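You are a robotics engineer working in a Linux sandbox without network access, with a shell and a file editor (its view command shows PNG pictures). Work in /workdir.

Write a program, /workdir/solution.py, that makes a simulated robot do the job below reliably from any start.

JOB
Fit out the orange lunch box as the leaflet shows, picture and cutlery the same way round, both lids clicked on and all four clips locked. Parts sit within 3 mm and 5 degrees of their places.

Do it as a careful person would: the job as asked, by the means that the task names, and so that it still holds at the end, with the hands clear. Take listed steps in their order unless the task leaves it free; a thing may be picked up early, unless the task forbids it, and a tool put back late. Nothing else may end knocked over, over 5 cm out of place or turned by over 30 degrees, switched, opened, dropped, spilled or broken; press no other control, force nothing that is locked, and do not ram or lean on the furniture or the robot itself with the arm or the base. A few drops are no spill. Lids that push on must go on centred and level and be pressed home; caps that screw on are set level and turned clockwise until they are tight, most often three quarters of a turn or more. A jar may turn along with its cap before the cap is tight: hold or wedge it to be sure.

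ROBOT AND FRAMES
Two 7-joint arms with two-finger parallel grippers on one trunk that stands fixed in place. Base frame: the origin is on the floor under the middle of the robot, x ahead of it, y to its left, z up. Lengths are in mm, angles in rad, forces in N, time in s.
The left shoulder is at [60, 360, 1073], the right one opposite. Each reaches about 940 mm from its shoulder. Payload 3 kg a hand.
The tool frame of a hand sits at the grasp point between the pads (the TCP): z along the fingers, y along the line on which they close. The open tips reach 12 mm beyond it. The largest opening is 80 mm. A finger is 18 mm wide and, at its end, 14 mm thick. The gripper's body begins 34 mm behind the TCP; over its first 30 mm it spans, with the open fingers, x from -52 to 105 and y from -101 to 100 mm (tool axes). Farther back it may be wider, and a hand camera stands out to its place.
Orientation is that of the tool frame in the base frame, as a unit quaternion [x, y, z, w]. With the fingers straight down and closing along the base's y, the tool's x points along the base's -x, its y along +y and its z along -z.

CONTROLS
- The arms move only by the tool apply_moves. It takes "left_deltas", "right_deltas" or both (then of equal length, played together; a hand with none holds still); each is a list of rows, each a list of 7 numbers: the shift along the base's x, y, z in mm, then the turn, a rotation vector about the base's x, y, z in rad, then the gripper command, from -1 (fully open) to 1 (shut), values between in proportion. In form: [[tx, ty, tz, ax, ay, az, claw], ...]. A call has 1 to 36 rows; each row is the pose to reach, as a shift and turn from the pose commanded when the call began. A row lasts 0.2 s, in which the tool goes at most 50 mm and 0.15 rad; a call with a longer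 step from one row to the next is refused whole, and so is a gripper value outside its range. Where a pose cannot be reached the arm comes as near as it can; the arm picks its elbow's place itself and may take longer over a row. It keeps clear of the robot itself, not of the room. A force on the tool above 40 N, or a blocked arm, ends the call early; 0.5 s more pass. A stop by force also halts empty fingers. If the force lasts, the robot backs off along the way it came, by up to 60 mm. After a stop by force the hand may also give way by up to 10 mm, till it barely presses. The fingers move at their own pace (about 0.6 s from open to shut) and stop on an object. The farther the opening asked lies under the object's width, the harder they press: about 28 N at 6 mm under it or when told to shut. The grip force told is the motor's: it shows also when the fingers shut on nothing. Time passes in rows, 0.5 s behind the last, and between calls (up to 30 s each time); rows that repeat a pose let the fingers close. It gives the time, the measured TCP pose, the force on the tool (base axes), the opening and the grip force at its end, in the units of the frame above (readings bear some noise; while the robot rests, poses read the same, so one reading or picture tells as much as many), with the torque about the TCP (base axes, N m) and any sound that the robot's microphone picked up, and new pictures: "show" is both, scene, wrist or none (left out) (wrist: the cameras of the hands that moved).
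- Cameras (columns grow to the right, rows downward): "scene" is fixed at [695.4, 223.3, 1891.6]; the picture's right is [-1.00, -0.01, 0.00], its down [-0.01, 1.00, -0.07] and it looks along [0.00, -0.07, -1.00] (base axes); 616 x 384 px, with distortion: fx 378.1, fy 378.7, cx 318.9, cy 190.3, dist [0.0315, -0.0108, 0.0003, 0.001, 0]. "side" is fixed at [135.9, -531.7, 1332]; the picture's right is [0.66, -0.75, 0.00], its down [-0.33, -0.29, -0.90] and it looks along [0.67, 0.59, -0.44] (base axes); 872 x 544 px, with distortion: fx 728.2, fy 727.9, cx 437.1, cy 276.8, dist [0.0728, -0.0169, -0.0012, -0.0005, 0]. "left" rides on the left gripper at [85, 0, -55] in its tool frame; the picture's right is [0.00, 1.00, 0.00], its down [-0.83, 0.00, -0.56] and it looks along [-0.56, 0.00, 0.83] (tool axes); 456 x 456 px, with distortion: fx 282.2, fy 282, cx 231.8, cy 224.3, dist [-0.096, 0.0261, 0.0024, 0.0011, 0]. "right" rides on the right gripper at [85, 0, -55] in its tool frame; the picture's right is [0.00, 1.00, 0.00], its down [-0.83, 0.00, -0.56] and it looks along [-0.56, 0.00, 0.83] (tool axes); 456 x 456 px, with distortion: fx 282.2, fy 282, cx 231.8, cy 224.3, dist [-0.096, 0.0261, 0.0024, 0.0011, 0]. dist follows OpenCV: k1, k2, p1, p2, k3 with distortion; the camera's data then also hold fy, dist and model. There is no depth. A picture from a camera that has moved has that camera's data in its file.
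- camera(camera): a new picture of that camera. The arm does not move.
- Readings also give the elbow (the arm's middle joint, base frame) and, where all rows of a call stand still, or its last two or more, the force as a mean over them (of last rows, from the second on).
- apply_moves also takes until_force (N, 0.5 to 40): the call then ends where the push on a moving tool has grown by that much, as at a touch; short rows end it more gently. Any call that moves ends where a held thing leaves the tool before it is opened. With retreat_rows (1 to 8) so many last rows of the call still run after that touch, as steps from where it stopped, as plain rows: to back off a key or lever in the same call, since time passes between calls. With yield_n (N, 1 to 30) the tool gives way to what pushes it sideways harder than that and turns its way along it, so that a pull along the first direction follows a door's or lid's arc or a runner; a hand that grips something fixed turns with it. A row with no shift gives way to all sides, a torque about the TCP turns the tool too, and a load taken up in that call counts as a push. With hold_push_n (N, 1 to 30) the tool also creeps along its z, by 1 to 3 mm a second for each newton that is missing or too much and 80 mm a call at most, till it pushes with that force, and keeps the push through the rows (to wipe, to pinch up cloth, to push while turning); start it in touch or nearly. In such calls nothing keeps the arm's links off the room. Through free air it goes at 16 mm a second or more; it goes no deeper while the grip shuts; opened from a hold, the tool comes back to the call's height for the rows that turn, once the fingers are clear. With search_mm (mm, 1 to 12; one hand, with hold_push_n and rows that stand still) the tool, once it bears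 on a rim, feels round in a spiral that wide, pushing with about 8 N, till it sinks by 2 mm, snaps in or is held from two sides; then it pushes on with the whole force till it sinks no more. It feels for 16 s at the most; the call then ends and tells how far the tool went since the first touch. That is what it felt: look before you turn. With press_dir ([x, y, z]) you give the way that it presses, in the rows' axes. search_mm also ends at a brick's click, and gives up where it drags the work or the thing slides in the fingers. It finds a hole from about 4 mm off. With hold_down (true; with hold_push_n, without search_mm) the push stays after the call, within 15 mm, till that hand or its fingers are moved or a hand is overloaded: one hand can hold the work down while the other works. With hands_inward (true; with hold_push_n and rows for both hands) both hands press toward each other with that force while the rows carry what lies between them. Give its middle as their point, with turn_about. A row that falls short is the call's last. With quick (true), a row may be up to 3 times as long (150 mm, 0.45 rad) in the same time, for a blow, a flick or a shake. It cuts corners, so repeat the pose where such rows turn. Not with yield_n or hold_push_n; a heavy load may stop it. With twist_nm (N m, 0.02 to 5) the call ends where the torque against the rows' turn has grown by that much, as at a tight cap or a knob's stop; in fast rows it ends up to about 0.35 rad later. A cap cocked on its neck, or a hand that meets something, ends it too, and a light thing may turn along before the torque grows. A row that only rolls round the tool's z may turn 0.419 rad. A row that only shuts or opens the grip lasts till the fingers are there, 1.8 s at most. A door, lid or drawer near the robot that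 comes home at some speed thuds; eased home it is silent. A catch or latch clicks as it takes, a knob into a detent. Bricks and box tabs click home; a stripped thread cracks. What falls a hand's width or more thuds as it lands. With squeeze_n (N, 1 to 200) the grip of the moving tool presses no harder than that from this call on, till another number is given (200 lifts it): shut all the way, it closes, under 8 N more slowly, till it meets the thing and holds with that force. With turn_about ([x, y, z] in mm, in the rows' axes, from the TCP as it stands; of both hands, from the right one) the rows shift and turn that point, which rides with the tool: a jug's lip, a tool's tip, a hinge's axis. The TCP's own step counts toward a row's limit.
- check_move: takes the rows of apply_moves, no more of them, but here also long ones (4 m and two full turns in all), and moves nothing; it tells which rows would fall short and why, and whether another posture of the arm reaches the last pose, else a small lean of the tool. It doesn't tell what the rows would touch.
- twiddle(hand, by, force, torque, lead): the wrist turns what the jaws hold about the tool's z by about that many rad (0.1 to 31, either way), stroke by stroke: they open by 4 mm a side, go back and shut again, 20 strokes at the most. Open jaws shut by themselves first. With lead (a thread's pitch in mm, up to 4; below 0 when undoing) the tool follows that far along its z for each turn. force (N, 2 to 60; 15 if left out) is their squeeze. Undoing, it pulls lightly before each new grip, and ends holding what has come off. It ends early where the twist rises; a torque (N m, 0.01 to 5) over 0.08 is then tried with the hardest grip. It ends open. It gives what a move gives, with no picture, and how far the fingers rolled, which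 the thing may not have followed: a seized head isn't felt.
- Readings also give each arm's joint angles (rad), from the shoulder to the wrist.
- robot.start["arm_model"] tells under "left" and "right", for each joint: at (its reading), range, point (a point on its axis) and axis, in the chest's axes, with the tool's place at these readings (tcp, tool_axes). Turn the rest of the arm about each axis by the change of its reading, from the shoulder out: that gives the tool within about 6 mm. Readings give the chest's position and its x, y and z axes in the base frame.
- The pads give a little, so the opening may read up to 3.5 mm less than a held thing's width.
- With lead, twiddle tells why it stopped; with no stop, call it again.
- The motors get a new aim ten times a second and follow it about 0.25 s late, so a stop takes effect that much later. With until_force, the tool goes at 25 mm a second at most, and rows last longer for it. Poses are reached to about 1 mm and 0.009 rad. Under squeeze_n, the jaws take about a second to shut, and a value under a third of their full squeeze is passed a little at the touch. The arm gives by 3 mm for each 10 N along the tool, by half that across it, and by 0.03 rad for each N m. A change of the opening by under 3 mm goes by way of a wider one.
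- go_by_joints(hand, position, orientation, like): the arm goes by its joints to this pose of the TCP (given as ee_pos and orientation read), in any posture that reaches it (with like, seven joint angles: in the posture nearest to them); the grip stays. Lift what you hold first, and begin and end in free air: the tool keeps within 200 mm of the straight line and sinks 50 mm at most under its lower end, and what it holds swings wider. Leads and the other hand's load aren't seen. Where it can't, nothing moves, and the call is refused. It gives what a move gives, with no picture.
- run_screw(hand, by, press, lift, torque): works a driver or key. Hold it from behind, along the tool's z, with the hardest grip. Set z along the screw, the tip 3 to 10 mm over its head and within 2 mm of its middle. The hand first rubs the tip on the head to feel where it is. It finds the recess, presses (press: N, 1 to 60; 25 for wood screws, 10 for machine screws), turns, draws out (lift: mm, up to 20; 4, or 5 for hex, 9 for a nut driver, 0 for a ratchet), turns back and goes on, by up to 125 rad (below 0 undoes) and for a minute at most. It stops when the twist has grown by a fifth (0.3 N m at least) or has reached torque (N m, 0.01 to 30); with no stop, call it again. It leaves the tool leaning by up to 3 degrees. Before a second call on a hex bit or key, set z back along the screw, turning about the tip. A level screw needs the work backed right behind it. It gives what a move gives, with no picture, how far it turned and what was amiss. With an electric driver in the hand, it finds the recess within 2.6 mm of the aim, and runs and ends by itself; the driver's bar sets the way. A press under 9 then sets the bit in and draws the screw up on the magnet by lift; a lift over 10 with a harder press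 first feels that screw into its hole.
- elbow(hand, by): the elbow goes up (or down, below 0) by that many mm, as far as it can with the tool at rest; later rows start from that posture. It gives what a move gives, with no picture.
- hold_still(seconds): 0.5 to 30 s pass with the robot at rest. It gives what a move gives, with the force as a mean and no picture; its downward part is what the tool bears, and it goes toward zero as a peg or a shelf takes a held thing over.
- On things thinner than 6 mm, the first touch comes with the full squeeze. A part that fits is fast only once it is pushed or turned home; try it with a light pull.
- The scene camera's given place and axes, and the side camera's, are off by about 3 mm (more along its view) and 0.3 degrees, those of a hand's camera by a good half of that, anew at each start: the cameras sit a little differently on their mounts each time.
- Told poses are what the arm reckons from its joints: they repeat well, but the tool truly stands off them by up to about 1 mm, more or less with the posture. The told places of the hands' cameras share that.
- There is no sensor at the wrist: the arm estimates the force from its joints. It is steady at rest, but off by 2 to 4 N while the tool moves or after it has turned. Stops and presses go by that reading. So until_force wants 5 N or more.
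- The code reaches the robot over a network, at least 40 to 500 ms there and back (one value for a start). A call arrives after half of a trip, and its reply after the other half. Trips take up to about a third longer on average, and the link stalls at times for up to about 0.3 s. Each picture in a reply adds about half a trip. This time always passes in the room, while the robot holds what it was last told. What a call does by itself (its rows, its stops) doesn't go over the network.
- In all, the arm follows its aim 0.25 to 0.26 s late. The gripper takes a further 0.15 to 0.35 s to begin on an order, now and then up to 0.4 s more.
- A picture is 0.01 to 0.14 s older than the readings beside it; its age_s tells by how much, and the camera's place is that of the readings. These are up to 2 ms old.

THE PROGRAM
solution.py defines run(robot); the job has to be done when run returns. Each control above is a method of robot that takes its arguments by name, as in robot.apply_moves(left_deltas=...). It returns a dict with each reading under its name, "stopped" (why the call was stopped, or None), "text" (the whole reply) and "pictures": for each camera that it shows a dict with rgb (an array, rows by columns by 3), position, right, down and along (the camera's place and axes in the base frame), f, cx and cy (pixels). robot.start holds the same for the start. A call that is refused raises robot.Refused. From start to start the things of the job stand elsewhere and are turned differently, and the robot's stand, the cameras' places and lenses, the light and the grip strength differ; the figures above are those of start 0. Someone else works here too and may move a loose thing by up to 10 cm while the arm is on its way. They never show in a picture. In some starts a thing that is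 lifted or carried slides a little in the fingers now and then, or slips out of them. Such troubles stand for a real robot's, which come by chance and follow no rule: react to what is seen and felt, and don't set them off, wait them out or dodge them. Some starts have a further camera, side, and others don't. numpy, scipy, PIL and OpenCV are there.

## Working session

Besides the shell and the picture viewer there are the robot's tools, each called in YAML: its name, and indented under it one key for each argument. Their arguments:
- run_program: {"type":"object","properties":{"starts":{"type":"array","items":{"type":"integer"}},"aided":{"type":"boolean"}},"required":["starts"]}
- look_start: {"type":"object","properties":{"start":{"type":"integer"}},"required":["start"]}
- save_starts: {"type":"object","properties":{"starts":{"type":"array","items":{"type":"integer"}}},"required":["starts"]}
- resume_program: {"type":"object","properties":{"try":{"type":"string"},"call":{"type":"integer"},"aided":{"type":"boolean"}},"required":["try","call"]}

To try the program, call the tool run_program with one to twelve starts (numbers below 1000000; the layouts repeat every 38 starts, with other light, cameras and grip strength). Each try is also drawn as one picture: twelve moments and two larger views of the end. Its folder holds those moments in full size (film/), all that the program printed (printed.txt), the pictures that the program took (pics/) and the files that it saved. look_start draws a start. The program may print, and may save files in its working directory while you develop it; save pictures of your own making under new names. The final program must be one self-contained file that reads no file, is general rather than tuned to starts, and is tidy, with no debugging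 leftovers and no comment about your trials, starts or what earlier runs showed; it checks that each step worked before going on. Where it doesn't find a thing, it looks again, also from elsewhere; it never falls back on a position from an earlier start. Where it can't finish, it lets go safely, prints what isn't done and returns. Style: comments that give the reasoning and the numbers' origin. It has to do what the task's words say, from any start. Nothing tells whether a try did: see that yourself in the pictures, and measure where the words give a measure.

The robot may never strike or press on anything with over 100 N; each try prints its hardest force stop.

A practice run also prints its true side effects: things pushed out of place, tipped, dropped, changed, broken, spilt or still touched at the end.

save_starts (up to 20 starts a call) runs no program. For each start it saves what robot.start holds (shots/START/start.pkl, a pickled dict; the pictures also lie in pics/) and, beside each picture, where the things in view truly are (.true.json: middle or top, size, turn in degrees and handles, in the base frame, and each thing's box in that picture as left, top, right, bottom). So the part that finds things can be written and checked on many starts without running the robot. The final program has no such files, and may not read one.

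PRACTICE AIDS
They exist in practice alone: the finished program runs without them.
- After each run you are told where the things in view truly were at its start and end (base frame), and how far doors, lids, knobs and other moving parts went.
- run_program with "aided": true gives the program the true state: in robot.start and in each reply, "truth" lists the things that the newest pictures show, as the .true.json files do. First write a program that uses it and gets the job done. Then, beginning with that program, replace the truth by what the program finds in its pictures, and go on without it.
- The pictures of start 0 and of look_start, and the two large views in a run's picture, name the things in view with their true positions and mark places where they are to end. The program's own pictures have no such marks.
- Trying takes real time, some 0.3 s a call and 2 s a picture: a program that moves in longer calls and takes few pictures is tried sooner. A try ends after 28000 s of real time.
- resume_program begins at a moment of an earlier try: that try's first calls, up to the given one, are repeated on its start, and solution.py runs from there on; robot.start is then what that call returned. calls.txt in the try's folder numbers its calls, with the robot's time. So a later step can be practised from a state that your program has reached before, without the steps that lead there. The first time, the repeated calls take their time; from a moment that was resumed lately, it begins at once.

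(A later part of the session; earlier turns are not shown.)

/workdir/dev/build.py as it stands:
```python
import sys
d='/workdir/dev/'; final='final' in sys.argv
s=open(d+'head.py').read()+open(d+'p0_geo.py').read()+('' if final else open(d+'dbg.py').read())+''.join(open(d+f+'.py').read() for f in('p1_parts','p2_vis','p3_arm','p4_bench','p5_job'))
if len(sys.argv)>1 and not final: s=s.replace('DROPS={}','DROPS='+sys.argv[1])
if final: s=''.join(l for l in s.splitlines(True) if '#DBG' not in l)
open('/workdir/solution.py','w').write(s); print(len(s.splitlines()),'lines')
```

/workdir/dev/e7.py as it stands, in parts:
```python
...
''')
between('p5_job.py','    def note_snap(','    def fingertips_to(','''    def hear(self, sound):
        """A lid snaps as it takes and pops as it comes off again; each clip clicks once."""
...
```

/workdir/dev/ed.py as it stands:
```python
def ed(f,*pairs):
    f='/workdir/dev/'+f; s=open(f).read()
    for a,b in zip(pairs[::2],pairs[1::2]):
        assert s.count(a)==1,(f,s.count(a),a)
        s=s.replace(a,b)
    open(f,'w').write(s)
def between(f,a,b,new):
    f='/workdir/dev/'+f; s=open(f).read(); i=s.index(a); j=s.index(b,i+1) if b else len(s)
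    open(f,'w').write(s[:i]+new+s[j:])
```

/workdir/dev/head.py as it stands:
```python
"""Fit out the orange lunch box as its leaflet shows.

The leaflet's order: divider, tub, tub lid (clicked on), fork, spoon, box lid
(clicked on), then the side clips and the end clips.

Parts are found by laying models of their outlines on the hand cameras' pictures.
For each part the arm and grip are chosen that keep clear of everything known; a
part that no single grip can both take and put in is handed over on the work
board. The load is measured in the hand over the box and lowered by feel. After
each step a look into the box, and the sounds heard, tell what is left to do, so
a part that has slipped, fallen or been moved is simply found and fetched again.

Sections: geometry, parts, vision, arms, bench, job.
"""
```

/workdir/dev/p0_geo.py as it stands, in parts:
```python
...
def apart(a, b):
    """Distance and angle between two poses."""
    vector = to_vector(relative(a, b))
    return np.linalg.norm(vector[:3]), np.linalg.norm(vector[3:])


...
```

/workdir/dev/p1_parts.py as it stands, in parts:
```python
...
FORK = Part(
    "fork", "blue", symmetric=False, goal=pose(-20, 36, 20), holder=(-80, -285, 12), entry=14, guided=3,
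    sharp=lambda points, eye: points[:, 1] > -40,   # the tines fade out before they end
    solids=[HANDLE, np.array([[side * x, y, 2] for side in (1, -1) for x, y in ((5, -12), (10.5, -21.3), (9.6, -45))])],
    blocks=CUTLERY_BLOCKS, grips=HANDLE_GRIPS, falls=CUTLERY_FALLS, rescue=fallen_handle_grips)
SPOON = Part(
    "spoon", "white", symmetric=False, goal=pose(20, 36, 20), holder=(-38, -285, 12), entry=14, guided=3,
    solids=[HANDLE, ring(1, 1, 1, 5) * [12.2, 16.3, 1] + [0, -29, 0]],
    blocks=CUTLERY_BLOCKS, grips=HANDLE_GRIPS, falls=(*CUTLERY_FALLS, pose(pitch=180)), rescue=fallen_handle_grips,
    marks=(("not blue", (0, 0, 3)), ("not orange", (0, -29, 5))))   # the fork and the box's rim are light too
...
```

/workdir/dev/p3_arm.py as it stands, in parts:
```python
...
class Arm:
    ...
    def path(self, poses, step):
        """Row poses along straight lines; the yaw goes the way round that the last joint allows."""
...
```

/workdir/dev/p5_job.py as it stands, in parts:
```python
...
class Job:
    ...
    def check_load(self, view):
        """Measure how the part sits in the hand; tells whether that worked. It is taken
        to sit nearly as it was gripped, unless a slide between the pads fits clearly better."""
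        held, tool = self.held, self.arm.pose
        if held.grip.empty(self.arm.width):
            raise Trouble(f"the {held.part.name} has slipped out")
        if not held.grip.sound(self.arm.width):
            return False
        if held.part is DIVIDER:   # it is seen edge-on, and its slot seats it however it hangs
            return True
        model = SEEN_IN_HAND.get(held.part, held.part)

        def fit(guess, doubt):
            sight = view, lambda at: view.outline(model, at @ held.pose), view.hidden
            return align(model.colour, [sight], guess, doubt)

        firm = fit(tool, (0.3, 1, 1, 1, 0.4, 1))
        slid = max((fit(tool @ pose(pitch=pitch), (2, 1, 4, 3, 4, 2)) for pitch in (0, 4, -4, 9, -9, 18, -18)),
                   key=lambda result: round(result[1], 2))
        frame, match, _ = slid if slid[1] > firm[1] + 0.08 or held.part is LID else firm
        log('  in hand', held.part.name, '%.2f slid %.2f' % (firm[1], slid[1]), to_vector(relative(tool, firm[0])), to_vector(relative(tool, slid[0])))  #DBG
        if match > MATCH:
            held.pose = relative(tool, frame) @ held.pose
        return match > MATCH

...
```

```bash
cd /workdir/dev && ./lg 063_start174 | awk '/^STEP spoon/{on=1} /^STEP box/{on=0} on' | sed -E "s/^ LOOK ([0-9]+).*\| (spoon [^|]*).*/ L\1 \2/" | awk '/in hand/{print p; on=1} {p=$0} on' | head -24 | cut -c1-150; for f in ../runs/0[3-6]*/log.txt; do grep -q DROPS $f || awk -v f=$(basename $(dirname $f)) '/^  LOOK/{l=$0} /in hand (spoon|fork)/{ if ($6>$4+0.08 && $6>0.65) {n=split(l,a,"|"); for(i=2;i<=n;i++) if (index(a[i],$3)) t=a[i]; split($0,b,"["); print f,a[1],$3,$4,$6,b[3],t}}' $f; done | cut -c1-150
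```

```text
 L19 spoon 706 271 862 y0 t0 
 in hand spoon 0.76 slid 0.92 [-0.2 0 -0.5 -0.2 0 0.3] [-0.9 -0.2 4.9 0.4 11.6 0.9]
 confirm orange box 0.89 seen 0.91 [0.4 -0.4 -0.3 0 0 0.1]
 318.8 l [20.8 53.4 48.2] e11 yaw -89.4 [-11.5 -0.4] err [0.1 -0.4 0.7] F -1.1 0.3 0.4 w 9.0 44.0
 322.2 l [21.1 53.9 33.2] e12 yaw -89.4 [-11.4 -0.4] err [0.4 0.1 3.7] F 0.8 0.7 1.3 w 9.0 43.9 TOUCH12
PUT spoon short -0.3 [0.4 0.1] False
 323.4 l [20.8 54.1 34.] e13 yaw -89.5 [-11.9 -0.4] err [0.1 0.3 0.] F 0.8 0.6 0.5 w 9.0 44.3
 324.9 l [20.8 54.1 34.] e13 yaw -89.5 [-11.9 -0.4] err [0 0 0.] F 1.0 0.7 0.8 w 12.2 0.0
 326.6 l [19.8 63.2 77.4] e12 yaw -89.5 [-11.9 -0.4] err [-0.7 -0.1 -0.6] F 0.7 1.9 -1.1 w 12.2 0.1
 328.7 l [11.1 33.4 115.6] e-9 yaw -48.4 [-6.5 -0.2] err [0.2 -0.6 -0.1] F 0.3 0.1 0.7 w 80.0 0.1
 330.9 l [2.3 4.9 153.8] e-22 yaw -6.8 [-1. -0.1] err [0.6 0.1 0.1] F -1.7 0.7 2.5 w 80.0 0.0
 332.1 l [-0.1 -0.3 160.2] e-24 yaw -0.1 [-0.1 -0.1] err [-0.3 -0.2 0.2] F -2.2 1.2 1.6 w 80.0 0.0
 L20 spoon 705 271 792 y0 t0 
 measure orange box free 0.97 flat 0.96 seen 1.00 [-0.1 0 0 0 0 -0.3] free-flat [0 -0.1 -0.2 0.2 0 0.1]
 measure spoon free 0.99 flat 0.98 seen 1.00 [20.3 35.2 20 0 0 -0.2] free-flat [-0.9 -0.2 1.9 -1.5 -0.1 -0.8]
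INSPECT spoon 0.7 mm 0.1 deg [0.2 -0.7 0 0 0 0.1]
 measure fork free 0.98 flat 0.98 seen 1.00 [-19.6 36.6 20 0 0 -0.6] free-flat [0.1 0.1 -0.4 -0.3 0 -0.1]
INSPECT fork 0.5 mm 0.2 deg [0.3 0.5 0 0 0 -0.2]
 measure tub lid free 0.96 flat 0.96 seen 1.00 [-0.3 -53.2 32.6 0 0 0.4] free-flat [-0.3 0.2 0.3 0.2 0.6 -0.2]
INSPECT tub lid 0.9 mm 0.7 deg [0.1 0.8 0 0 0 0.7]
 measure divider free 0.94 flat 0.93 seen 1.00 [0.3 -18.4 3. 0 0 -0.3] free-flat [-2.4 0.4 4.3 -0.1 -2.3 0.2]
INSPECT divider 0.6 mm 0.0 deg [0.5 -0.4 0 0 0 0.]
032_start44   LOOK 14  fork 0.86 0.95  3.3 -0.  -1.4  0.5  1.6  0.1]  fork 664 171 861 y0 t0 
032_start48   LOOK 14  fork 0.86 0.95  3.3 -0.1 -1.6  0.2  1.7 -0. ]  fork 664 172 861 y0 t0 
037_start63   LOOK 16  spoon 0.76 0.90 -0.3 -0.1  5.4  0.1 12.2  0.4]  spoon 704 170 862 y1 t0 
037_start64   LOOK 19  spoon 0.80 0.93 -0.5 -0.2  5.3  0.4 12.3  0.4]  spoon 754 220 863 y1 t0 
037_start66   LOOK 15  fork 0.84 0.92 -1.1  0.   0.7  1.1  0.2 -0.2]  fork 666 119 861 y-1 t0 
042_start69   LOOK 20  spoon 0.76 0.93 -1.   0.   5.3  0.6 11.8  0.5]  spoon 706 222 862 y0 t0 
042_start77   LOOK 20  fork 0.86 0.96 -0.4 -0.2  1.4  0.   2.2 -0.1]  fork 664 319 860 y0 t2 
042_start77   LOOK 23  spoon 0.27 0.96 -2.4 -0.   4.1 -1.8 14.6  0.1]  spoon 703 319 855 y0 t15 
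045_start107   LOOK 19  spoon 0.75 0.88 -1.1 -0.3  5.7  1.1 12.1  1. ]  spoon 704 219 862 y1 t1 
045_start108   LOOK 14  fork 0.57 0.95 -4.6  0.2  5.1  0.2 11.6 -0.5]  fork 665 167 862 y0 t1 
055_start151   LOOK 19  fork 0.69 0.97 -5.   0.2  1.4 -0.   0.3 -0.5]  fork 697 -20 842 y0 t1 
063_start172   LOOK 21  spoon 0.52 0.94 -0.7  0.1  2.1 -0.2  2.9  0. ]  spoon 755 172 859 y0 t4 
063_start174   LOOK 19  spoon 0.76 0.92 -0.9 -0.2  4.9  0.4 11.6  0.9]  spoon 706 271 862 y0 t0 
```

```bash
cd /workdir/dev && cat > /tmp/e.py <<'EOF'
import sys; sys.path.insert(0,'/workdir/dev')
from ed import *
ed('p5_job.py','''        firm = fit(tool, (0.3''','''        def merit(result):   # from one side, a piece of cutlery tipped by 12 degrees looks much like a level one
            return round(result[1], 2) - 0.12 * (held.part in (FORK, SPOON) and apart(tool, result[0])[1] > 8)

        firm = fit(tool, (0.3''','''for pitch in (0, 4, -4, 9, -9, 18, -18)),
                   key=lambda result: round(result[1], 2))''','''for pitch in (0, 4, -4, 9, -9, 18, -18)),
                   key=merit)''','slid if slid[1] > firm[1] + 0.08 or','slid if merit(slid) > merit(firm) + 0.08 or')
EOF
python3 /tmp/e.py && python3 build.py && python3 mock.py 3 | tail -2; cp p*_*.py head.py bak/
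```

```text
1587 lines
The lunch box is fitted out and locked.
3 divider 0.6 tub 0.2 tub lid 0.2 fork 0.0 spoon 0.0 box lid 0.3 calls 166 pics 26 10 s
```

run_program:
  starts: [178,179,180,181,182,183,184,185,186,187,188,189]
  aided: true

```text
start 178: the program ran to its end; ended at 418 s after 253 calls; force stops 0; side effects: none; picture: runs/064_start178/film.png
truly, at the start (base frame, mm): lunch box divider middle [730.0, 25.0, 791.0], turned -90.0 degrees; pickle tub middle [743.0, -274.0, 776.0], turned -51.0 degrees; small spoon middle [697.0, -100.0, 784.0], turned -90.0 degrees; small fork middle [655.0, -100.0, 783.0], turned -90.0 degrees; pickle tub lid middle [811.0, -65.0, 775.0], turned -95.0 degrees; balloon lunch box lid middle [725.0, 435.0, 799.0], turned -90.0 degrees; purple lunch box left end clip middle [745.0, -430.0, 932.0], turned to -0.0 degrees (shut 0.0, open 110.0); orange lunch box near side clip middle [650.0, 435.0, 805.0], turned to 110.0 degrees (shut 0.0, open 110.0); orange lunch box right end clip middle [725.0, 322.0, 805.0], turned to 110.0 degrees (shut 0.0, open 110.0); lunch box work board middle [715.0, 185.0, 779.0], turned -90.0 degrees; orange lunch box middle [735.0, 185.0, 794.0], turned -90.0 degrees; purple lunch box near side clip middle [686.0, -533.0, 932.0], turned to -0.0 degrees (shut 0.0, open 110.0)
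truly, at the end (base frame, mm): lunch box divider middle [736.0, 167.0, 794.0], turned -90.0 degrees; pickle tub middle [736.0, 131.0, 788.0], turned 90.0 degrees; small spoon middle [754.0, 222.0, 792.0], turned -90.0 degrees; small fork middle [715.0, 220.0, 791.0], turned -90.0 degrees; pickle tub lid middle [735.0, 130.0, 807.0], turned -90.0 degrees; balloon lunch box lid middle [735.0, 185.0, 820.0], turned -90.0 degrees; purple lunch box near side clip middle [686.0, -533.0, 932.0], turned to -0.0 degrees (shut 0.0, open 110.0); purple lunch box left end clip middle [745.0, -430.0, 932.0], turned to -0.0 degrees (shut 0.0, open 110.0); purple lunch box lid middle [750.0, -530.0, 941.0], turned -87.0 degrees; purple lunch box middle [750.0, -530.0, 915.0], turned -87.0 degrees; orange lunch box left end clip middle [734.0, 289.0, 812.0], turned to 0.2 degrees (shut 0.0, open 110.0); orange lunch box near side clip middle [669.0, 185.0, 811.0], turned to 0.3 degrees (shut 0.0, open 110.0)
truly, parts that move: purple lunch box left end clip turns from 0 (shut) to 110 (open) degrees: -0 at the start, -0 to -0 on the way, -0 at the end; orange lunch box near side clip turns from 0 (shut) to 110 (open) degrees: 110 at the start, 0.2 to 110 on the way, 0.3 at the end; orange lunch box right end clip turns from 0 (shut) to 110 (open) degrees: 110 at the start, 0.2 to 110 on the way, 0.2 at the end; purple lunch box near side clip turns from 0 (shut) to 110 (open) degrees: -0 at the start, -0 to -0 on the way, -0 at the end; orange lunch box far side clip turns from 0 (shut) to 110 (open) degrees: 110 at the start, 0.2 to 110 on the way, 0.3 at the end; pink lunch box right end clip turns from 0 (shut) to 110 (open) degrees: -0 at the start, -0 to -0 on the way, -0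 at the end; right bench cupboard door turns from 0 (shut) to 108 (open) degrees: 0 at the start, 0 to 0 on the way, 0 at the end; orange lunch box left end clip turns from 0 (shut) to 110 (open) degrees: 110 at the start, 0.2 to 110 on the way, 0.2 at the end
The lunch box is fitted out and locked.

start 179: the program ran to its end; ended at 422 s after 266 calls; force stops 0; side effects: none; picture: runs/064_start179/film.png
truly, at the start (base frame, mm): lunch box divider middle [680.0, -25.0, 791.0], turned -90.0 degrees; pickle tub middle [814.0, -125.0, 776.0], turned 13.0 degrees; small spoon middle [647.0, -150.0, 784.0], turned -90.0 degrees; small fork middle [605.0, -150.0, 783.0], turned -90.0 degrees; pickle tub lid middle [616.0, -266.0, 771.0], turned -75.0 degrees; balloon lunch box lid middle [675.0, 385.0, 799.0], turned -90.0 degrees; purple lunch box left end clip middle [695.0, -480.0, 932.0], turned to -0.0 degrees (shut 0.0, open 110.0); purple lunch box near side clip middle [635.0, -584.0, 932.0], turned to -0.0 degrees (shut 0.0, open 110.0); orange lunch box right end clip middle [675.0, 271.0, 805.0], turned to 110.0 degrees (shut 0.0, open 110.0); purple lunch box lid middle [700.0, -580.0, 941.0], turned -87.0 degrees; orange lunch box middle [685.0, 135.0, 794.0], turned -90.0 degrees; purple lunch box middle [700.0, -580.0, 915.0], turned -87.0 degrees; lunch box work board middle [665.0, 135.0, 779.0], turned -90.0 degrees; lunch box leaflet middle [879.0, 149.0, 893.0], turned -90.0 degrees; orange lunch box near side clip middle [600.0, 385.0, 805.0], turned to 110.0 degrees (shut 0.0, open 110.0); orange lunch box far side clip middle [750.0, 385.0, 805.0], turned to 110.0 degrees (shut 0.0, open 110.0)
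truly, at the end (base frame, mm): lunch box divider middle [685.0, 119.0, 794.0], turned -91.0 degrees; pickle tub middle [684.0, 83.0, 788.0], turned 89.0 degrees; small spoon middle [707.0, 173.0, 792.0], turned -91.0 degrees; small fork middle [667.0, 173.0, 791.0], turned -91.0 degrees; pickle tub lid middle [685.0, 84.0, 807.0], turned -91.0 degrees; balloon lunch box lid middle [686.0, 136.0, 820.0], turned -91.0 degrees; purple lunch box near side clip middle [635.0, -584.0, 932.0], turned to -0.0 degrees (shut 0.0, open 110.0); purple lunch box left end clip middle [695.0, -480.0, 932.0], turned to -0.0 degrees (shut 0.0, open 110.0); purple lunch box lid middle [700.0, -580.0, 941.0], turned -87.0 degrees; purple lunch box middle [700.0, -580.0, 915.0], turned -87.0 degrees; orange lunch box left end clip middle [688.0, 241.0, 812.0], turned to 0.2 degrees (shut 0.0, open 110.0); orange lunch box near side clip middle [621.0, 137.0, 811.0], turned to 0.3 degrees (shut 0.0, open 110.0)
truly, parts that move: purple lunch box left end clip turns from 0 (shut) to 110 (open) degrees: -0 at the start, -0 to -0 on the way, -0 at the end; purple lunch box near side clip turns from 0 (shut) to 110 (open) degrees: -0 at the start, -0 to -0 on the way, -0 at the end; orange lunch box right end clip turns from 0 (shut) to 110 (open) degrees: 110 at the start, 0.2 to 110 on the way, 0.3 at the end; orange lunch box near side clip turns from 0 (shut) to 110 (open) degrees: 110 at the start, 0.3 to 110 on the way, 0.3 at the end; orange lunch box far side clip turns from 0 (shut) to 110 (open) degrees: 110 at the start, 0.2 to 110 on the way, 0.3 at the end; orange lunch box left end clip turns from 0 (shut) to 110 (open) degrees: 110 at the start, 0.2 to 110 on the way, 0.2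 at the end; pink lunch box right end clip turns from 0 (shut) to 110 (open) degrees: -0 at the start, -0 to -0 on the way, -0 at the end; right bench cupboard door turns from 0 (shut) to 108 (open) degrees: 0 at the start, 0 to 0 on the way, 0 at the end
The lunch box is fitted out and locked.

start 180: the program ran to its end; ended at 309 s after 210 calls; force stops 0; side effects: none; picture: runs/064_start180/film.png
truly, at the start (base frame, mm): lunch box divider middle [680.0, -75.0, 791.0], turned -90.0 degrees; pickle tub middle [721.0, -150.0, 785.0], turned -90.0 degrees; small spoon middle [647.0, -200.0, 784.0], turned -90.0 degrees; small fork middle [605.0, -200.0, 783.0], turned -90.0 degrees; pickle tub lid middle [818.0, -243.0, 766.0], turned 3.0 degrees; balloon lunch box lid middle [675.0, 335.0, 799.0], turned -90.0 degrees; orange lunch box right end clip middle [675.0, 222.0, 805.0], turned to 110.0 degrees (shut 0.0, open 110.0); orange lunch box middle [685.0, 85.0, 794.0], turned -90.0 degrees; lunch box work board middle [665.0, 85.0, 779.0], turned -90.0 degrees; lunch box leaflet middle [879.0, 99.0, 893.0], turned -90.0 degrees; purple lunch box left end clip middle [695.0, -530.0, 932.0], turned to -0.0 degrees (shut 0.0, open 110.0); orange lunch box near side clip middle [600.0, 335.0, 805.0], turned to 110.0 degrees (shut 0.0, open 110.0); orange lunch box far side clip middle [750.0, 335.0, 805.0], turned to 110.0 degrees (shut 0.0, open 110.0); purple lunch box near side clip middle [636.0, -633.0, 932.0], turned to -0.0 degrees (shut 0.0, open 110.0); purple lunch box lid middle [700.0, -630.0, 941.0], turned -87.0 degrees; purple lunch box middle [700.0, -630.0, 915.0], turned -87.0 degrees
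truly, at the end (base frame, mm): lunch box divider middle [686.0, 67.0, 794.0], turned -90.0 degrees; pickle tub middle [684.0, 31.0, 788.0], turned -89.0 degrees; small spoon middle [705.0, 121.0, 792.0], turned -90.0 degrees; small fork middle [665.0, 122.0, 791.0], turned -90.0 degrees; pickle tub lid middle [684.0, 31.0, 807.0], turned 91.0 degrees; balloon lunch box lid middle [685.0, 84.0, 820.0], turned -90.0 degrees; purple lunch box near side clip middle [636.0, -633.0, 932.0], turned to -0.0 degrees (shut 0.0, open 110.0); purple lunch box left end clip middle [695.0, -530.0, 932.0], turned to -0.0 degrees (shut 0.0, open 110.0); purple lunch box lid middle [700.0, -630.0, 941.0], turned -87.0 degrees; purple lunch box middle [700.0, -630.0, 915.0], turned -87.0 degrees; purple lunch box far side clip middle [764.0, -627.0, 932.0], turned to -0.0 degrees (shut 0.0, open 110.0); purple lunch box right end clip middle [705.0, -730.0, 932.0], turned to -0.0 degrees (shut 0.0, open 110.0); orange lunch box left end clip middle [685.0, 189.0, 812.0], turned to 0.2 degrees (shut 0.0, open 110.0)
truly, parts that move: orange lunch box right end clip turns from 0 (shut) to 110 (open) degrees: 110 at the start, 0.2 to 110 on the way, 0.3 at the end; purple lunch box left end clip turns from 0 (shut) to 110 (open) degrees: -0 at the start, -0 to -0 on the way, -0 at the end; orange lunch box near side clip turns from 0 (shut) to 110 (open) degrees: 110 at the start, 0.5 to 110 on the way, 0.5 at the end; orange lunch box far side clip turns from 0 (shut) to 110 (open) degrees: 110 at the start, 0.1 to 110 on the way, 0.3 at the end; purple lunch box near side clip turns from 0 (shut) to 110 (open) degrees: -0 at the start, -0 to -0 on the way, -0 at the end; pink lunch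 box right end clip turns from 0 (shut) to 110 (open) degrees: -0 at the start, -0 to -0 on the way, -0 at the end; purple lunch box far side clip turns from 0 (shut) to 110 (open) degrees: -0 at the start, -0 to -0 on the way, -0 at the end; right bench cupboard door turns from 0 (shut) to 108 (open) degrees: 0 at the start, 0 to 0 on the way, 0 at the end
The lunch box is fitted out and locked.

start 181: the program ran to its end; ended at 291 s after 199 calls; force stops 0; side effects: none; picture: runs/064_start181/film.png
truly, at the start (base frame, mm): lunch box divider middle [630.0, -25.0, 791.0], turned -90.0 degrees; pickle tub middle [671.0, -100.0, 785.0], turned -90.0 degrees; small spoon middle [597.0, -150.0, 784.0], turned -90.0 degrees; small fork middle [555.0, -150.0, 783.0], turned -90.0 degrees; pickle tub lid middle [768.0, -236.0, 766.0], turned 165.0 degrees; balloon lunch box lid middle [625.0, 385.0, 799.0], turned -90.0 degrees; orange lunch box middle [635.0, 135.0, 794.0], turned -90.0 degrees; purple lunch box left end clip middle [645.0, -480.0, 932.0], turned to -0.0 degrees (shut 0.0, open 110.0); orange lunch box right end clip middle [625.0, 271.0, 805.0], turned to 110.0 degrees (shut 0.0, open 110.0); lunch box work board middle [615.0, 135.0, 779.0], turned -90.0 degrees; lunch box leaflet middle [829.0, 149.0, 893.0], turned -90.0 degrees; purple lunch box near side clip middle [585.0, -583.0, 932.0], turned to -0.0 degrees (shut 0.0, open 110.0); purple lunch box lid middle [650.0, -580.0, 941.0], turned -87.0 degrees; orange lunch box near side clip middle [550.0, 385.0, 805.0], turned to 110.0 degrees (shut 0.0, open 110.0); purple lunch box middle [650.0, -580.0, 915.0], turned -87.0 degrees; orange lunch box far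 side clip middle [700.0, 385.0, 805.0], turned to 110.0 degrees (shut 0.0, open 110.0)
truly, at the end (base frame, mm): lunch box divider middle [637.0, 118.0, 794.0], turned -90.0 degrees; pickle tub middle [635.0, 82.0, 788.0], turned -89.0 degrees; small spoon middle [655.0, 173.0, 792.0], turned -90.0 degrees; small fork middle [616.0, 173.0, 791.0], turned -90.0 degrees; pickle tub lid middle [635.0, 82.0, 807.0], turned -89.0 degrees; balloon lunch box lid middle [636.0, 136.0, 820.0], turned -90.0 degrees; purple lunch box near side clip middle [585.0, -583.0, 932.0], turned to -0.0 degrees (shut 0.0, open 110.0); purple lunch box left end clip middle [645.0, -480.0, 932.0], turned to -0.0 degrees (shut 0.0, open 110.0); purple lunch box lid middle [650.0, -580.0, 941.0], turned -87.0 degrees; purple lunch box middle [650.0, -580.0, 915.0], turned -87.0 degrees; purple lunch box far side clip middle [714.0, -577.0, 932.0], turned to -0.0 degrees (shut 0.0, open 110.0); orange lunch box left end clip middle [635.0, 240.0, 812.0], turned to 0.2 degrees (shut 0.0, open 110.0); orange lunch box near side clip middle [570.0, 136.0, 811.0], turned to 0.4 degrees (shut 0.0, open 110.0); lunch box work board middle [615.0, 135.0, 779.0], turned -90.0 degrees
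truly, parts that move: purple lunch box left end clip turns from 0 (shut) to 110 (open) degrees: -0 at the start, -0 to -0 on the way, -0 at the end; orange lunch box right end clip turns from 0 (shut) to 110 (open) degrees: 110 at the start, 0.2 to 110 on the way, 0.2 at the end; purple lunch box near side clip turns from 0 (shut) to 110 (open) degrees: -0 at the start, -0 to -0 on the way, -0 at the end; orange lunch box near side clip turns from 0 (shut) to 110 (open) degrees: 110 at the start, 0.2 to 110 on the way, 0.4 at the end; orange lunch box far side clip turns from 0 (shut) to 110 (open) degrees: 110 at the start, 0.1 to 110 on the way, 0.3 at the end; purple lunch box far side clip turns from 0 (shut) to 110 (open) degrees: -0 at the start, -0 to -0 on the way, -0 at the end; orange lunch box left end clip turns from 0 (shut) to 110 (open) degrees: 110 at the start, 0.2 to 110 on the way, 0.2 at the end; pink lunch box near side clip turns from 0 (shut) to 110 (open) degrees: -0 at the start, -0 to -0 on the way, -0 at the end
The lunch box is fitted out and locked.

start 182: the program ran to its end; ended at 361 s after 243 calls; force stops 0; side effects: none; picture: runs/064_start182/film.png
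truly, at the start (base frame, mm): lunch box divider middle [680.0, -75.0, 791.0], turned -90.0 degrees; pickle tub middle [716.0, -353.0, 776.0], turned 73.0 degrees; small spoon middle [647.0, -200.0, 784.0], turned -90.0 degrees; small fork middle [605.0, -200.0, 783.0], turned -90.0 degrees; pickle tub lid middle [721.0, -240.0, 775.0], turned -90.0 degrees; balloon lunch box lid middle [675.0, 335.0, 799.0], turned -90.0 degrees; orange lunch box right end clip middle [675.0, 221.0, 805.0], turned to 110.0 degrees (shut 0.0, open 110.0); orange lunch box near side clip middle [600.0, 335.0, 805.0], turned to 110.0 degrees (shut 0.0, open 110.0); orange lunch box middle [685.0, 85.0, 794.0], turned -90.0 degrees; lunch box work board middle [665.0, 85.0, 779.0], turned -90.0 degrees; orange lunch box far side clip middle [750.0, 335.0, 805.0], turned to 110.0 degrees (shut 0.0, open 110.0); lunch box leaflet middle [879.0, 99.0, 893.0], turned -90.0 degrees; purple lunch box left end clip middle [695.0, -530.0, 932.0], turned to -0.0 degrees (shut 0.0, open 110.0); orange lunch box left end clip middle [675.0, 448.0, 805.0], turned to 110.0 degrees (shut 0.0, open 110.0); purple lunch box near side clip middle [635.0, -634.0, 932.0], turned to -0.0 degrees (shut 0.0, open 110.0); purple lunch box lid middle [700.0, -630.0, 941.0], turned -87.0 degrees
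truly, at the end (base frame, mm): lunch box divider middle [686.0, 67.0, 794.0], turned -90.0 degrees; pickle tub middle [685.0, 31.0, 788.0], turned 91.0 degrees; small spoon middle [704.0, 121.0, 792.0], turned -90.0 degrees; small fork middle [664.0, 121.0, 791.0], turned -90.0 degrees; pickle tub lid middle [684.0, 32.0, 807.0], turned -89.0 degrees; balloon lunch box lid middle [685.0, 85.0, 820.0], turned -89.0 degrees; purple lunch box near side clip middle [635.0, -634.0, 932.0], turned to -0.0 degrees (shut 0.0, open 110.0); purple lunch box left end clip middle [695.0, -530.0, 932.0], turned to -0.0 degrees (shut 0.0, open 110.0); purple lunch box lid middle [700.0, -630.0, 941.0], turned -87.0 degrees; purple lunch box middle [700.0, -630.0, 915.0], turned -87.0 degrees; orange lunch box left end clip middle [683.0, 190.0, 812.0], turned to 0.2 degrees (shut 0.0, open 110.0)
truly, parts that move: orange lunch box right end clip turns from 0 (shut) to 110 (open) degrees: 110 at the start, 0.2 to 110 on the way, 0.2 at the end; orange lunch box near side clip turns from 0 (shut) to 110 (open) degrees: 110 at the start, 0.2 to 110 on the way, 0.3 at the end; orange lunch box far side clip turns from 0 (shut) to 110 (open) degrees: 110 at the start, 0.2 to 110 on the way, 0.3 at the end; purple lunch box left end clip turns from 0 (shut) to 110 (open) degrees: -0 at the start, -0 to -0 on the way, -0 at the end; orange lunch box left end clip turns from 0 (shut) to 110 (open) degrees: 110 at the start, 0.2 to 110 on the way, 0.2 at the end; purple lunch box near side clip turns from 0 (shut) to 110 (open) degrees: -0 at the start, -0 to -0 on the way, -0 at the end; pink lunch box right end clip turns from 0 (shut) to 110 (open) degrees: -0 at the start, -0 to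 -0 on the way, -0 at the end; right bench cupboard door turns from 0 (shut) to 108 (open) degrees: 0 at the start, 0 to 0 on the way, 0 at the end
the right arm did not get there: stopped in row 4 (right hand): the held thing left the tool; the commanded pose is now the measured one
The lunch box is fitted out and locked.

start 183: the program ran to its end; ended at 438 s after 240 calls; force stops 0; side effects: none; picture: runs/064_start183/film.png
truly, at the start (base frame, mm): lunch box divider middle [680.0, 25.0, 791.0], turned -90.0 degrees; pickle tub middle [816.0, -100.0, 776.0], turned -25.0 degrees; small spoon middle [647.0, -100.0, 784.0], turned -90.0 degrees; small fork middle [605.0, -100.0, 783.0], turned -90.0 degrees; pickle tub lid middle [763.0, -256.0, 766.0], turned 166.0 degrees; balloon lunch box lid middle [675.0, 435.0, 799.0], turned -90.0 degrees; orange lunch box middle [685.0, 185.0, 794.0], turned -90.0 degrees; lunch box work board middle [665.0, 185.0, 779.0], turned -90.0 degrees; purple lunch box left end clip middle [695.0, -430.0, 932.0], turned to -0.0 degrees (shut 0.0, open 110.0); orange lunch box right end clip middle [675.0, 321.0, 805.0], turned to 110.0 degrees (shut 0.0, open 110.0); purple lunch box near side clip middle [635.0, -534.0, 932.0], turned to -0.0 degrees (shut 0.0, open 110.0); purple lunch box lid middle [700.0, -530.0, 941.0], turned -87.0 degrees; orange lunch box near side clip middle [600.0, 435.0, 805.0], turned to 110.0 degrees (shut 0.0, open 110.0); lunch box leaflet middle [879.0, 199.0, 893.0], turned -90.0 degrees; purple lunch box middle [700.0, -530.0, 915.0], turned -87.0 degrees; orange lunch box far side clip middle [750.0, 435.0, 805.0], turned to 110.0 degrees (shut 0.0,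 open 110.0)
truly, at the end (base frame, mm): lunch box divider middle [685.0, 166.0, 794.0], turned -90.0 degrees; pickle tub middle [683.0, 129.0, 788.0], turned 91.0 degrees; small spoon middle [703.0, 220.0, 792.0], turned -89.0 degrees; small fork middle [664.0, 220.0, 791.0], turned -90.0 degrees; pickle tub lid middle [683.0, 129.0, 807.0], turned 91.0 degrees; balloon lunch box lid middle [684.0, 183.0, 820.0], turned -89.0 degrees; purple lunch box near side clip middle [635.0, -534.0, 932.0], turned to -0.0 degrees (shut 0.0, open 110.0); purple lunch box left end clip middle [695.0, -430.0, 932.0], turned to -0.0 degrees (shut 0.0, open 110.0); purple lunch box lid middle [700.0, -530.0, 941.0], turned -87.0 degrees; purple lunch box middle [700.0, -530.0, 915.0], turned -87.0 degrees; purple lunch box right end clip middle [705.0, -631.0, 932.0], turned to -0.0 degrees (shut 0.0, open 110.0); orange lunch box left end clip middle [682.0, 288.0, 812.0], turned to 0.2 degrees (shut 0.0, open 110.0); orange lunch box near side clip middle [618.0, 182.0, 811.0], turned to 0.4 degrees (shut 0.0, open 110.0); lunch box work board middle [665.0, 185.0, 779.0], turned -90.0 degrees
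truly, parts that move: purple lunch box left end clip turns from 0 (shut) to 110 (open) degrees: -0 at the start, -0 to -0 on the way, -0 at the end; orange lunch box right end clip turns from 0 (shut) to 110 (open) degrees: 110 at the start, 0.2 to 110 on the way, 0.2 at the end; purple lunch box near side clip turns from 0 (shut) to 110 (open) degrees: -0 at the start, -0 to -0 on the way, -0 at the end; orange lunch box near side clip turns from 0 (shut) to 110 (open) degrees: 110 at the start, 0.2 to 110 on the way, 0.4 at the end; orange lunch box far side clip turns from 0 (shut) to 110 (open) degrees: 110 at the start, 0.1 to 110 on the way, 0.3 at the end; purple lunch box right end clip turns from 0 (shut) to 110 (open) degrees: -0 at the start, -0 to -0 on the way, -0 at the end; orange lunch box left end clip turns from 0 (shut) to 110 (open) degrees: 110 at the start, 0.2 to 110 on the way, 0.2 at the end; pink lunch box right end clip turns from 0 (shut) to 110 (open) degrees: -0 at the start, -0 to -0 on the way, -0 at the end
The lunch box is fitted out and locked.

start 184: the program ran to its end; ended at 322 s after 219 calls; force stops 0; side effects: none; picture: runs/064_start184/film.png
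truly, at the start (base frame, mm): lunch box divider middle [680.0, -25.0, 791.0], turned -90.0 degrees; pickle tub middle [721.0, -100.0, 785.0], turned -90.0 degrees; small spoon middle [647.0, -150.0, 784.0], turned -90.0 degrees; small fork middle [605.0, -150.0, 783.0], turned -90.0 degrees; pickle tub lid middle [803.0, -182.0, 769.0], turned -87.0 degrees; balloon lunch box lid middle [675.0, 385.0, 799.0], turned -90.0 degrees; orange lunch box middle [685.0, 135.0, 794.0], turned -90.0 degrees; orange lunch box right end clip middle [675.0, 271.0, 805.0], turned to 110.0 degrees (shut 0.0, open 110.0); lunch box work board middle [665.0, 135.0, 779.0], turned -90.0 degrees; lunch box leaflet middle [879.0, 149.0, 893.0], turned -90.0 degrees; orange lunch box near side clip middle [600.0, 385.0, 805.0], turned to 110.0 degrees (shut 0.0, open 110.0); purple lunch box left end clip middle [695.0, -480.0, 932.0], turned to -0.0 degrees (shut 0.0, open 110.0); orange lunch box far side clip middle [750.0, 385.0, 805.0], turned to 110.0 degrees (shut 0.0, open 110.0); purple lunch box near side clip middle [635.0, -584.0, 932.0], turned to -0.0 degrees (shut 0.0, open 110.0); purple lunch box lid middle [700.0, -580.0, 941.0], turned -87.0 degrees; orange lunch box left end clip middle [675.0, 498.0, 805.0], turned to 110.0 degrees (shut 0.0, open 110.0)
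truly, at the end (base frame, mm): lunch box divider middle [687.0, 118.0, 794.0], turned -91.0 degrees; pickle tub middle [685.0, 81.0, 788.0], turned -91.0 degrees; small spoon middle [707.0, 171.0, 792.0], turned -91.0 degrees; small fork middle [667.0, 173.0, 791.0], turned -91.0 degrees; pickle tub lid middle [685.0, 81.0, 807.0], turned -91.0 degrees; balloon lunch box lid middle [687.0, 135.0, 820.0], turned -91.0 degrees; purple lunch box near side clip middle [635.0, -584.0, 932.0], turned to -0.0 degrees (shut 0.0, open 110.0); purple lunch box left end clip middle [695.0, -480.0, 932.0], turned to -0.0 degrees (shut 0.0, open 110.0); purple lunch box lid middle [700.0, -580.0, 941.0], turned -87.0 degrees; purple lunch box middle [700.0, -580.0, 915.0], turned -87.0 degrees; purple lunch box far side clip middle [764.0, -577.0, 932.0], turned to -0.0 degrees (shut 0.0, open 110.0); orange lunch box left end clip middle [688.0, 240.0, 812.0], turned to 0.2 degrees (shut 0.0, open 110.0); orange lunch box near side clip middle [621.0, 136.0, 811.0], turned to 0.4 degrees (shut 0.0, open 110.0)
truly, parts that move: orange lunch box right end clip turns from 0 (shut) to 110 (open) degrees: 110 at the start, 0.2 to 110 on the way, 0.2 at the end; orange lunch box near side clip turns from 0 (shut) to 110 (open) degrees: 110 at the start, 0.2 to 110 on the way, 0.4 at the end; purple lunch box left end clip turns from 0 (shut) to 110 (open) degrees: -0 at the start, -0 to -0 on the way, -0 at the end; orange lunch box far side clip turns from 0 (shut) to 110 (open) degrees: 110 at the start, 0.1 to 110 on the way, 0.3 at the end; purple lunch box near side clip turns from 0 (shut) to 110 (open) degrees: -0 at the start, -0 to -0 on the way, -0 at the end; orange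 lunch box left end clip turns from 0 (shut) to 110 (open) degrees: 110 at the start, 0.2 to 110 on the way, 0.2 at the end; pink lunch box right end clip turns from 0 (shut) to 110 (open) degrees: -0 at the start, -0 to -0 on the way, -0 at the end; purple lunch box far side clip turns from 0 (shut) to 110 (open) degrees: -0 at the start, -0 to -0 on the way, -0 at the end
The lunch box is fitted out and locked.

start 185: the program ran to its end; ended at 559 s after 300 calls; force stops 0; side effects: none; picture: runs/064_start185/film.png
truly, at the start (base frame, mm): lunch box divider middle [780.0, 75.0, 791.0], turned -90.0 degrees; pickle tub middle [791.0, -176.0, 781.0], turned 45.0 degrees; small spoon middle [747.0, -50.0, 784.0], turned -90.0 degrees; small fork middle [705.0, -50.0, 783.0], turned -90.0 degrees; pickle tub lid middle [894.0, -98.0, 771.0], turned -157.0 degrees; balloon lunch box lid middle [775.0, 485.0, 799.0], turned -90.0 degrees; purple lunch box left end clip middle [795.0, -380.0, 932.0], turned to -0.0 degrees (shut 0.0, open 110.0); orange lunch box middle [785.0, 235.0, 794.0], turned -90.0 degrees; orange lunch box right end clip middle [775.0, 371.0, 805.0], turned to 110.0 degrees (shut 0.0, open 110.0); lunch box work board middle [765.0, 235.0, 779.0], turned -90.0 degrees; purple lunch box near side clip middle [735.0, -484.0, 932.0], turned to -0.0 degrees (shut 0.0, open 110.0); orange lunch box near side clip middle [700.0, 485.0, 805.0], turned to 110.0 degrees (shut 0.0, open 110.0); purple lunch box lid middle [800.0, -480.0, 941.0], turned -87.0 degrees; purple lunch box middle [800.0, -480.0, 915.0], turned -87.0 degrees; purple lunch box far side clip middle [864.0, -477.0, 932.0], turned to -0.0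 degrees (shut 0.0, open 110.0); lunch box leaflet middle [979.0, 249.0, 893.0], turned -90.0 degrees
truly, at the end (base frame, mm): lunch box divider middle [785.0, 218.0, 794.0], turned -90.0 degrees; pickle tub middle [785.0, 181.0, 788.0], turned 91.0 degrees; small spoon middle [804.0, 272.0, 792.0], turned -89.0 degrees; small fork middle [764.0, 270.0, 791.0], turned -89.0 degrees; pickle tub lid middle [785.0, 181.0, 807.0], turned 92.0 degrees; balloon lunch box lid middle [784.0, 235.0, 820.0], turned -89.0 degrees; purple lunch box near side clip middle [735.0, -484.0, 932.0], turned to -0.0 degrees (shut 0.0, open 110.0); purple lunch box lid middle [800.0, -480.0, 941.0], turned -87.0 degrees; purple lunch box left end clip middle [795.0, -380.0, 932.0], turned to -0.0 degrees (shut 0.0, open 110.0); purple lunch box middle [800.0, -480.0, 915.0], turned -87.0 degrees; orange lunch box near side clip middle [718.0, 235.0, 811.0], turned to 0.5 degrees (shut 0.0, open 110.0)
truly, parts that move: purple lunch box left end clip turns from 0 (shut) to 110 (open) degrees: -0 at the start, -0 to -0 on the way, -0 at the end; orange lunch box right end clip turns from 0 (shut) to 110 (open) degrees: 110 at the start, 0.2 to 110 on the way, 0.3 at the end; purple lunch box near side clip turns from 0 (shut) to 110 (open) degrees: -0 at the start, -0 to -0 on the way, -0 at the end; orange lunch box near side clip turns from 0 (shut) to 110 (open) degrees: 110 at the start, 0.5 to 110 on the way, 0.5 at the end; purple lunch box far side clip turns from 0 (shut) to 110 (open) degrees: -0 at the start, -0 to -0 on the way, -0 at the end; orange lunch box far side clip turns from 0 (shut) to 110 (open) degrees: 110 at the start, 0.2 to 110 on the way, 0.3 at the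 end; orange lunch box left end clip turns from 0 (shut) to 110 (open) degrees: 110 at the start, 0.2 to 110 on the way, 0.2 at the end; pink lunch box near side clip turns from 0 (shut) to 110 (open) degrees: -0 at the start, -0 to -0 on the way, -0 at the end
The lunch box is fitted out and locked.

start 186: the program ran to its end; ended at 455 s after 281 calls; force stops 0; side effects: none; picture: runs/064_start186/film.png
truly, at the start (base frame, mm): lunch box divider middle [780.0, 25.0, 791.0], turned -90.0 degrees; pickle tub middle [821.0, -50.0, 785.0], turned -90.0 degrees; small spoon middle [747.0, -100.0, 784.0], turned -90.0 degrees; small fork middle [705.0, -100.0, 783.0], turned -90.0 degrees; pickle tub lid middle [867.0, -171.0, 775.0], turned -109.0 degrees; balloon lunch box lid middle [775.0, 435.0, 799.0], turned -90.0 degrees; purple lunch box left end clip middle [795.0, -430.0, 932.0], turned to -0.0 degrees (shut 0.0, open 110.0); purple lunch box near side clip middle [735.0, -534.0, 932.0], turned to -0.0 degrees (shut 0.0, open 110.0); purple lunch box lid middle [800.0, -530.0, 941.0], turned -87.0 degrees; orange lunch box middle [785.0, 185.0, 794.0], turned -90.0 degrees; purple lunch box middle [800.0, -530.0, 915.0], turned -87.0 degrees; orange lunch box right end clip middle [775.0, 321.0, 805.0], turned to 110.0 degrees (shut 0.0, open 110.0); lunch box work board middle [765.0, 185.0, 779.0], turned -90.0 degrees
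truly, at the end (base frame, mm): lunch box divider middle [785.0, 167.0, 794.0], turned -90.0 degrees; pickle tub middle [784.0, 130.0, 788.0], turned 90.0 degrees; small spoon middle [805.0, 221.0, 792.0], turned -90.0 degrees; small fork middle [765.0, 221.0, 791.0], turned -90.0 degrees; pickle tub lid middle [784.0, 131.0, 807.0], turned -90.0 degrees; balloon lunch box lid middle [785.0, 185.0, 820.0], turned -90.0 degrees; purple lunch box near side clip middle [735.0, -534.0, 932.0], turned to -0.0 degrees (shut 0.0, open 110.0); purple lunch box left end clip middle [795.0, -430.0, 932.0], turned to -0.0 degrees (shut 0.0, open 110.0); purple lunch box middle [800.0, -530.0, 915.0], turned -87.0 degrees
truly, parts that move: purple lunch box left end clip turns from 0 (shut) to 110 (open) degrees: -0 at the start, -0 to -0 on the way, -0 at the end; purple lunch box near side clip turns from 0 (shut) to 110 (open) degrees: -0 at the start, -0 to -0 on the way, -0 at the end; orange lunch box right end clip turns from 0 (shut) to 110 (open) degrees: 110 at the start, 0.2 to 110 on the way, 0.2 at the end; orange lunch box near side clip turns from 0 (shut) to 110 (open) degrees: 110 at the start, 0.2 to 110 on the way, 0.4 at the end; orange lunch box far side clip turns from 0 (shut) to 110 (open) degrees: 110 at the start, 0.1 to 110 on the way, 0.3 at the end; orange lunch box left end clip turns from 0 (shut) to 110 (open) degrees: 110 at the start, 0.2 to 110 on the way, 0.2 at the end; pink lunch box near side clip turns from 0 (shut) to 110 (open) degrees: -0 at the start, -0 to -0 on the way, -0 at the end; right bench cupboard door turns from 0 (shut) to 108 (open) degrees: 0 at the start, 0 to 0 on the way, 0 at the end
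The lunch box is fitted out and locked.

start 187: the program ran to its end; ended at 434 s after 270 calls; force stops 0; side effects: none; picture: runs/064_start187/film.png
truly, at the start (base frame, mm): lunch box divider middle [780.0, 75.0, 791.0], turned -90.0 degrees; pickle tub middle [889.0, -10.0, 782.0], turned 76.0 degrees; small spoon middle [747.0, -50.0, 784.0], turned -90.0 degrees; small fork middle [705.0, -50.0, 783.0], turned -90.0 degrees; pickle tub lid middle [855.0, -124.0, 775.0], turned 48.0 degrees; balloon lunch box lid middle [775.0, 485.0, 799.0], turned -90.0 degrees; purple lunch box left end clip middle [795.0, -380.0, 932.0], turned to -0.0 degrees (shut 0.0, open 110.0); orange lunch box middle [785.0, 235.0, 794.0], turned -90.0 degrees; lunch box work board middle [765.0, 235.0, 779.0], turned -90.0 degrees; orange lunch box right end clip middle [775.0, 372.0, 805.0], turned to 110.0 degrees (shut 0.0, open 110.0); orange lunch box near side clip middle [700.0, 485.0, 805.0], turned to 110.0 degrees (shut 0.0, open 110.0); purple lunch box near side clip middle [736.0, -483.0, 932.0], turned to -0.0 degrees (shut 0.0, open 110.0); purple lunch box lid middle [800.0, -480.0, 941.0], turned -87.0 degrees; purple lunch box middle [800.0, -480.0, 915.0], turned -87.0 degrees
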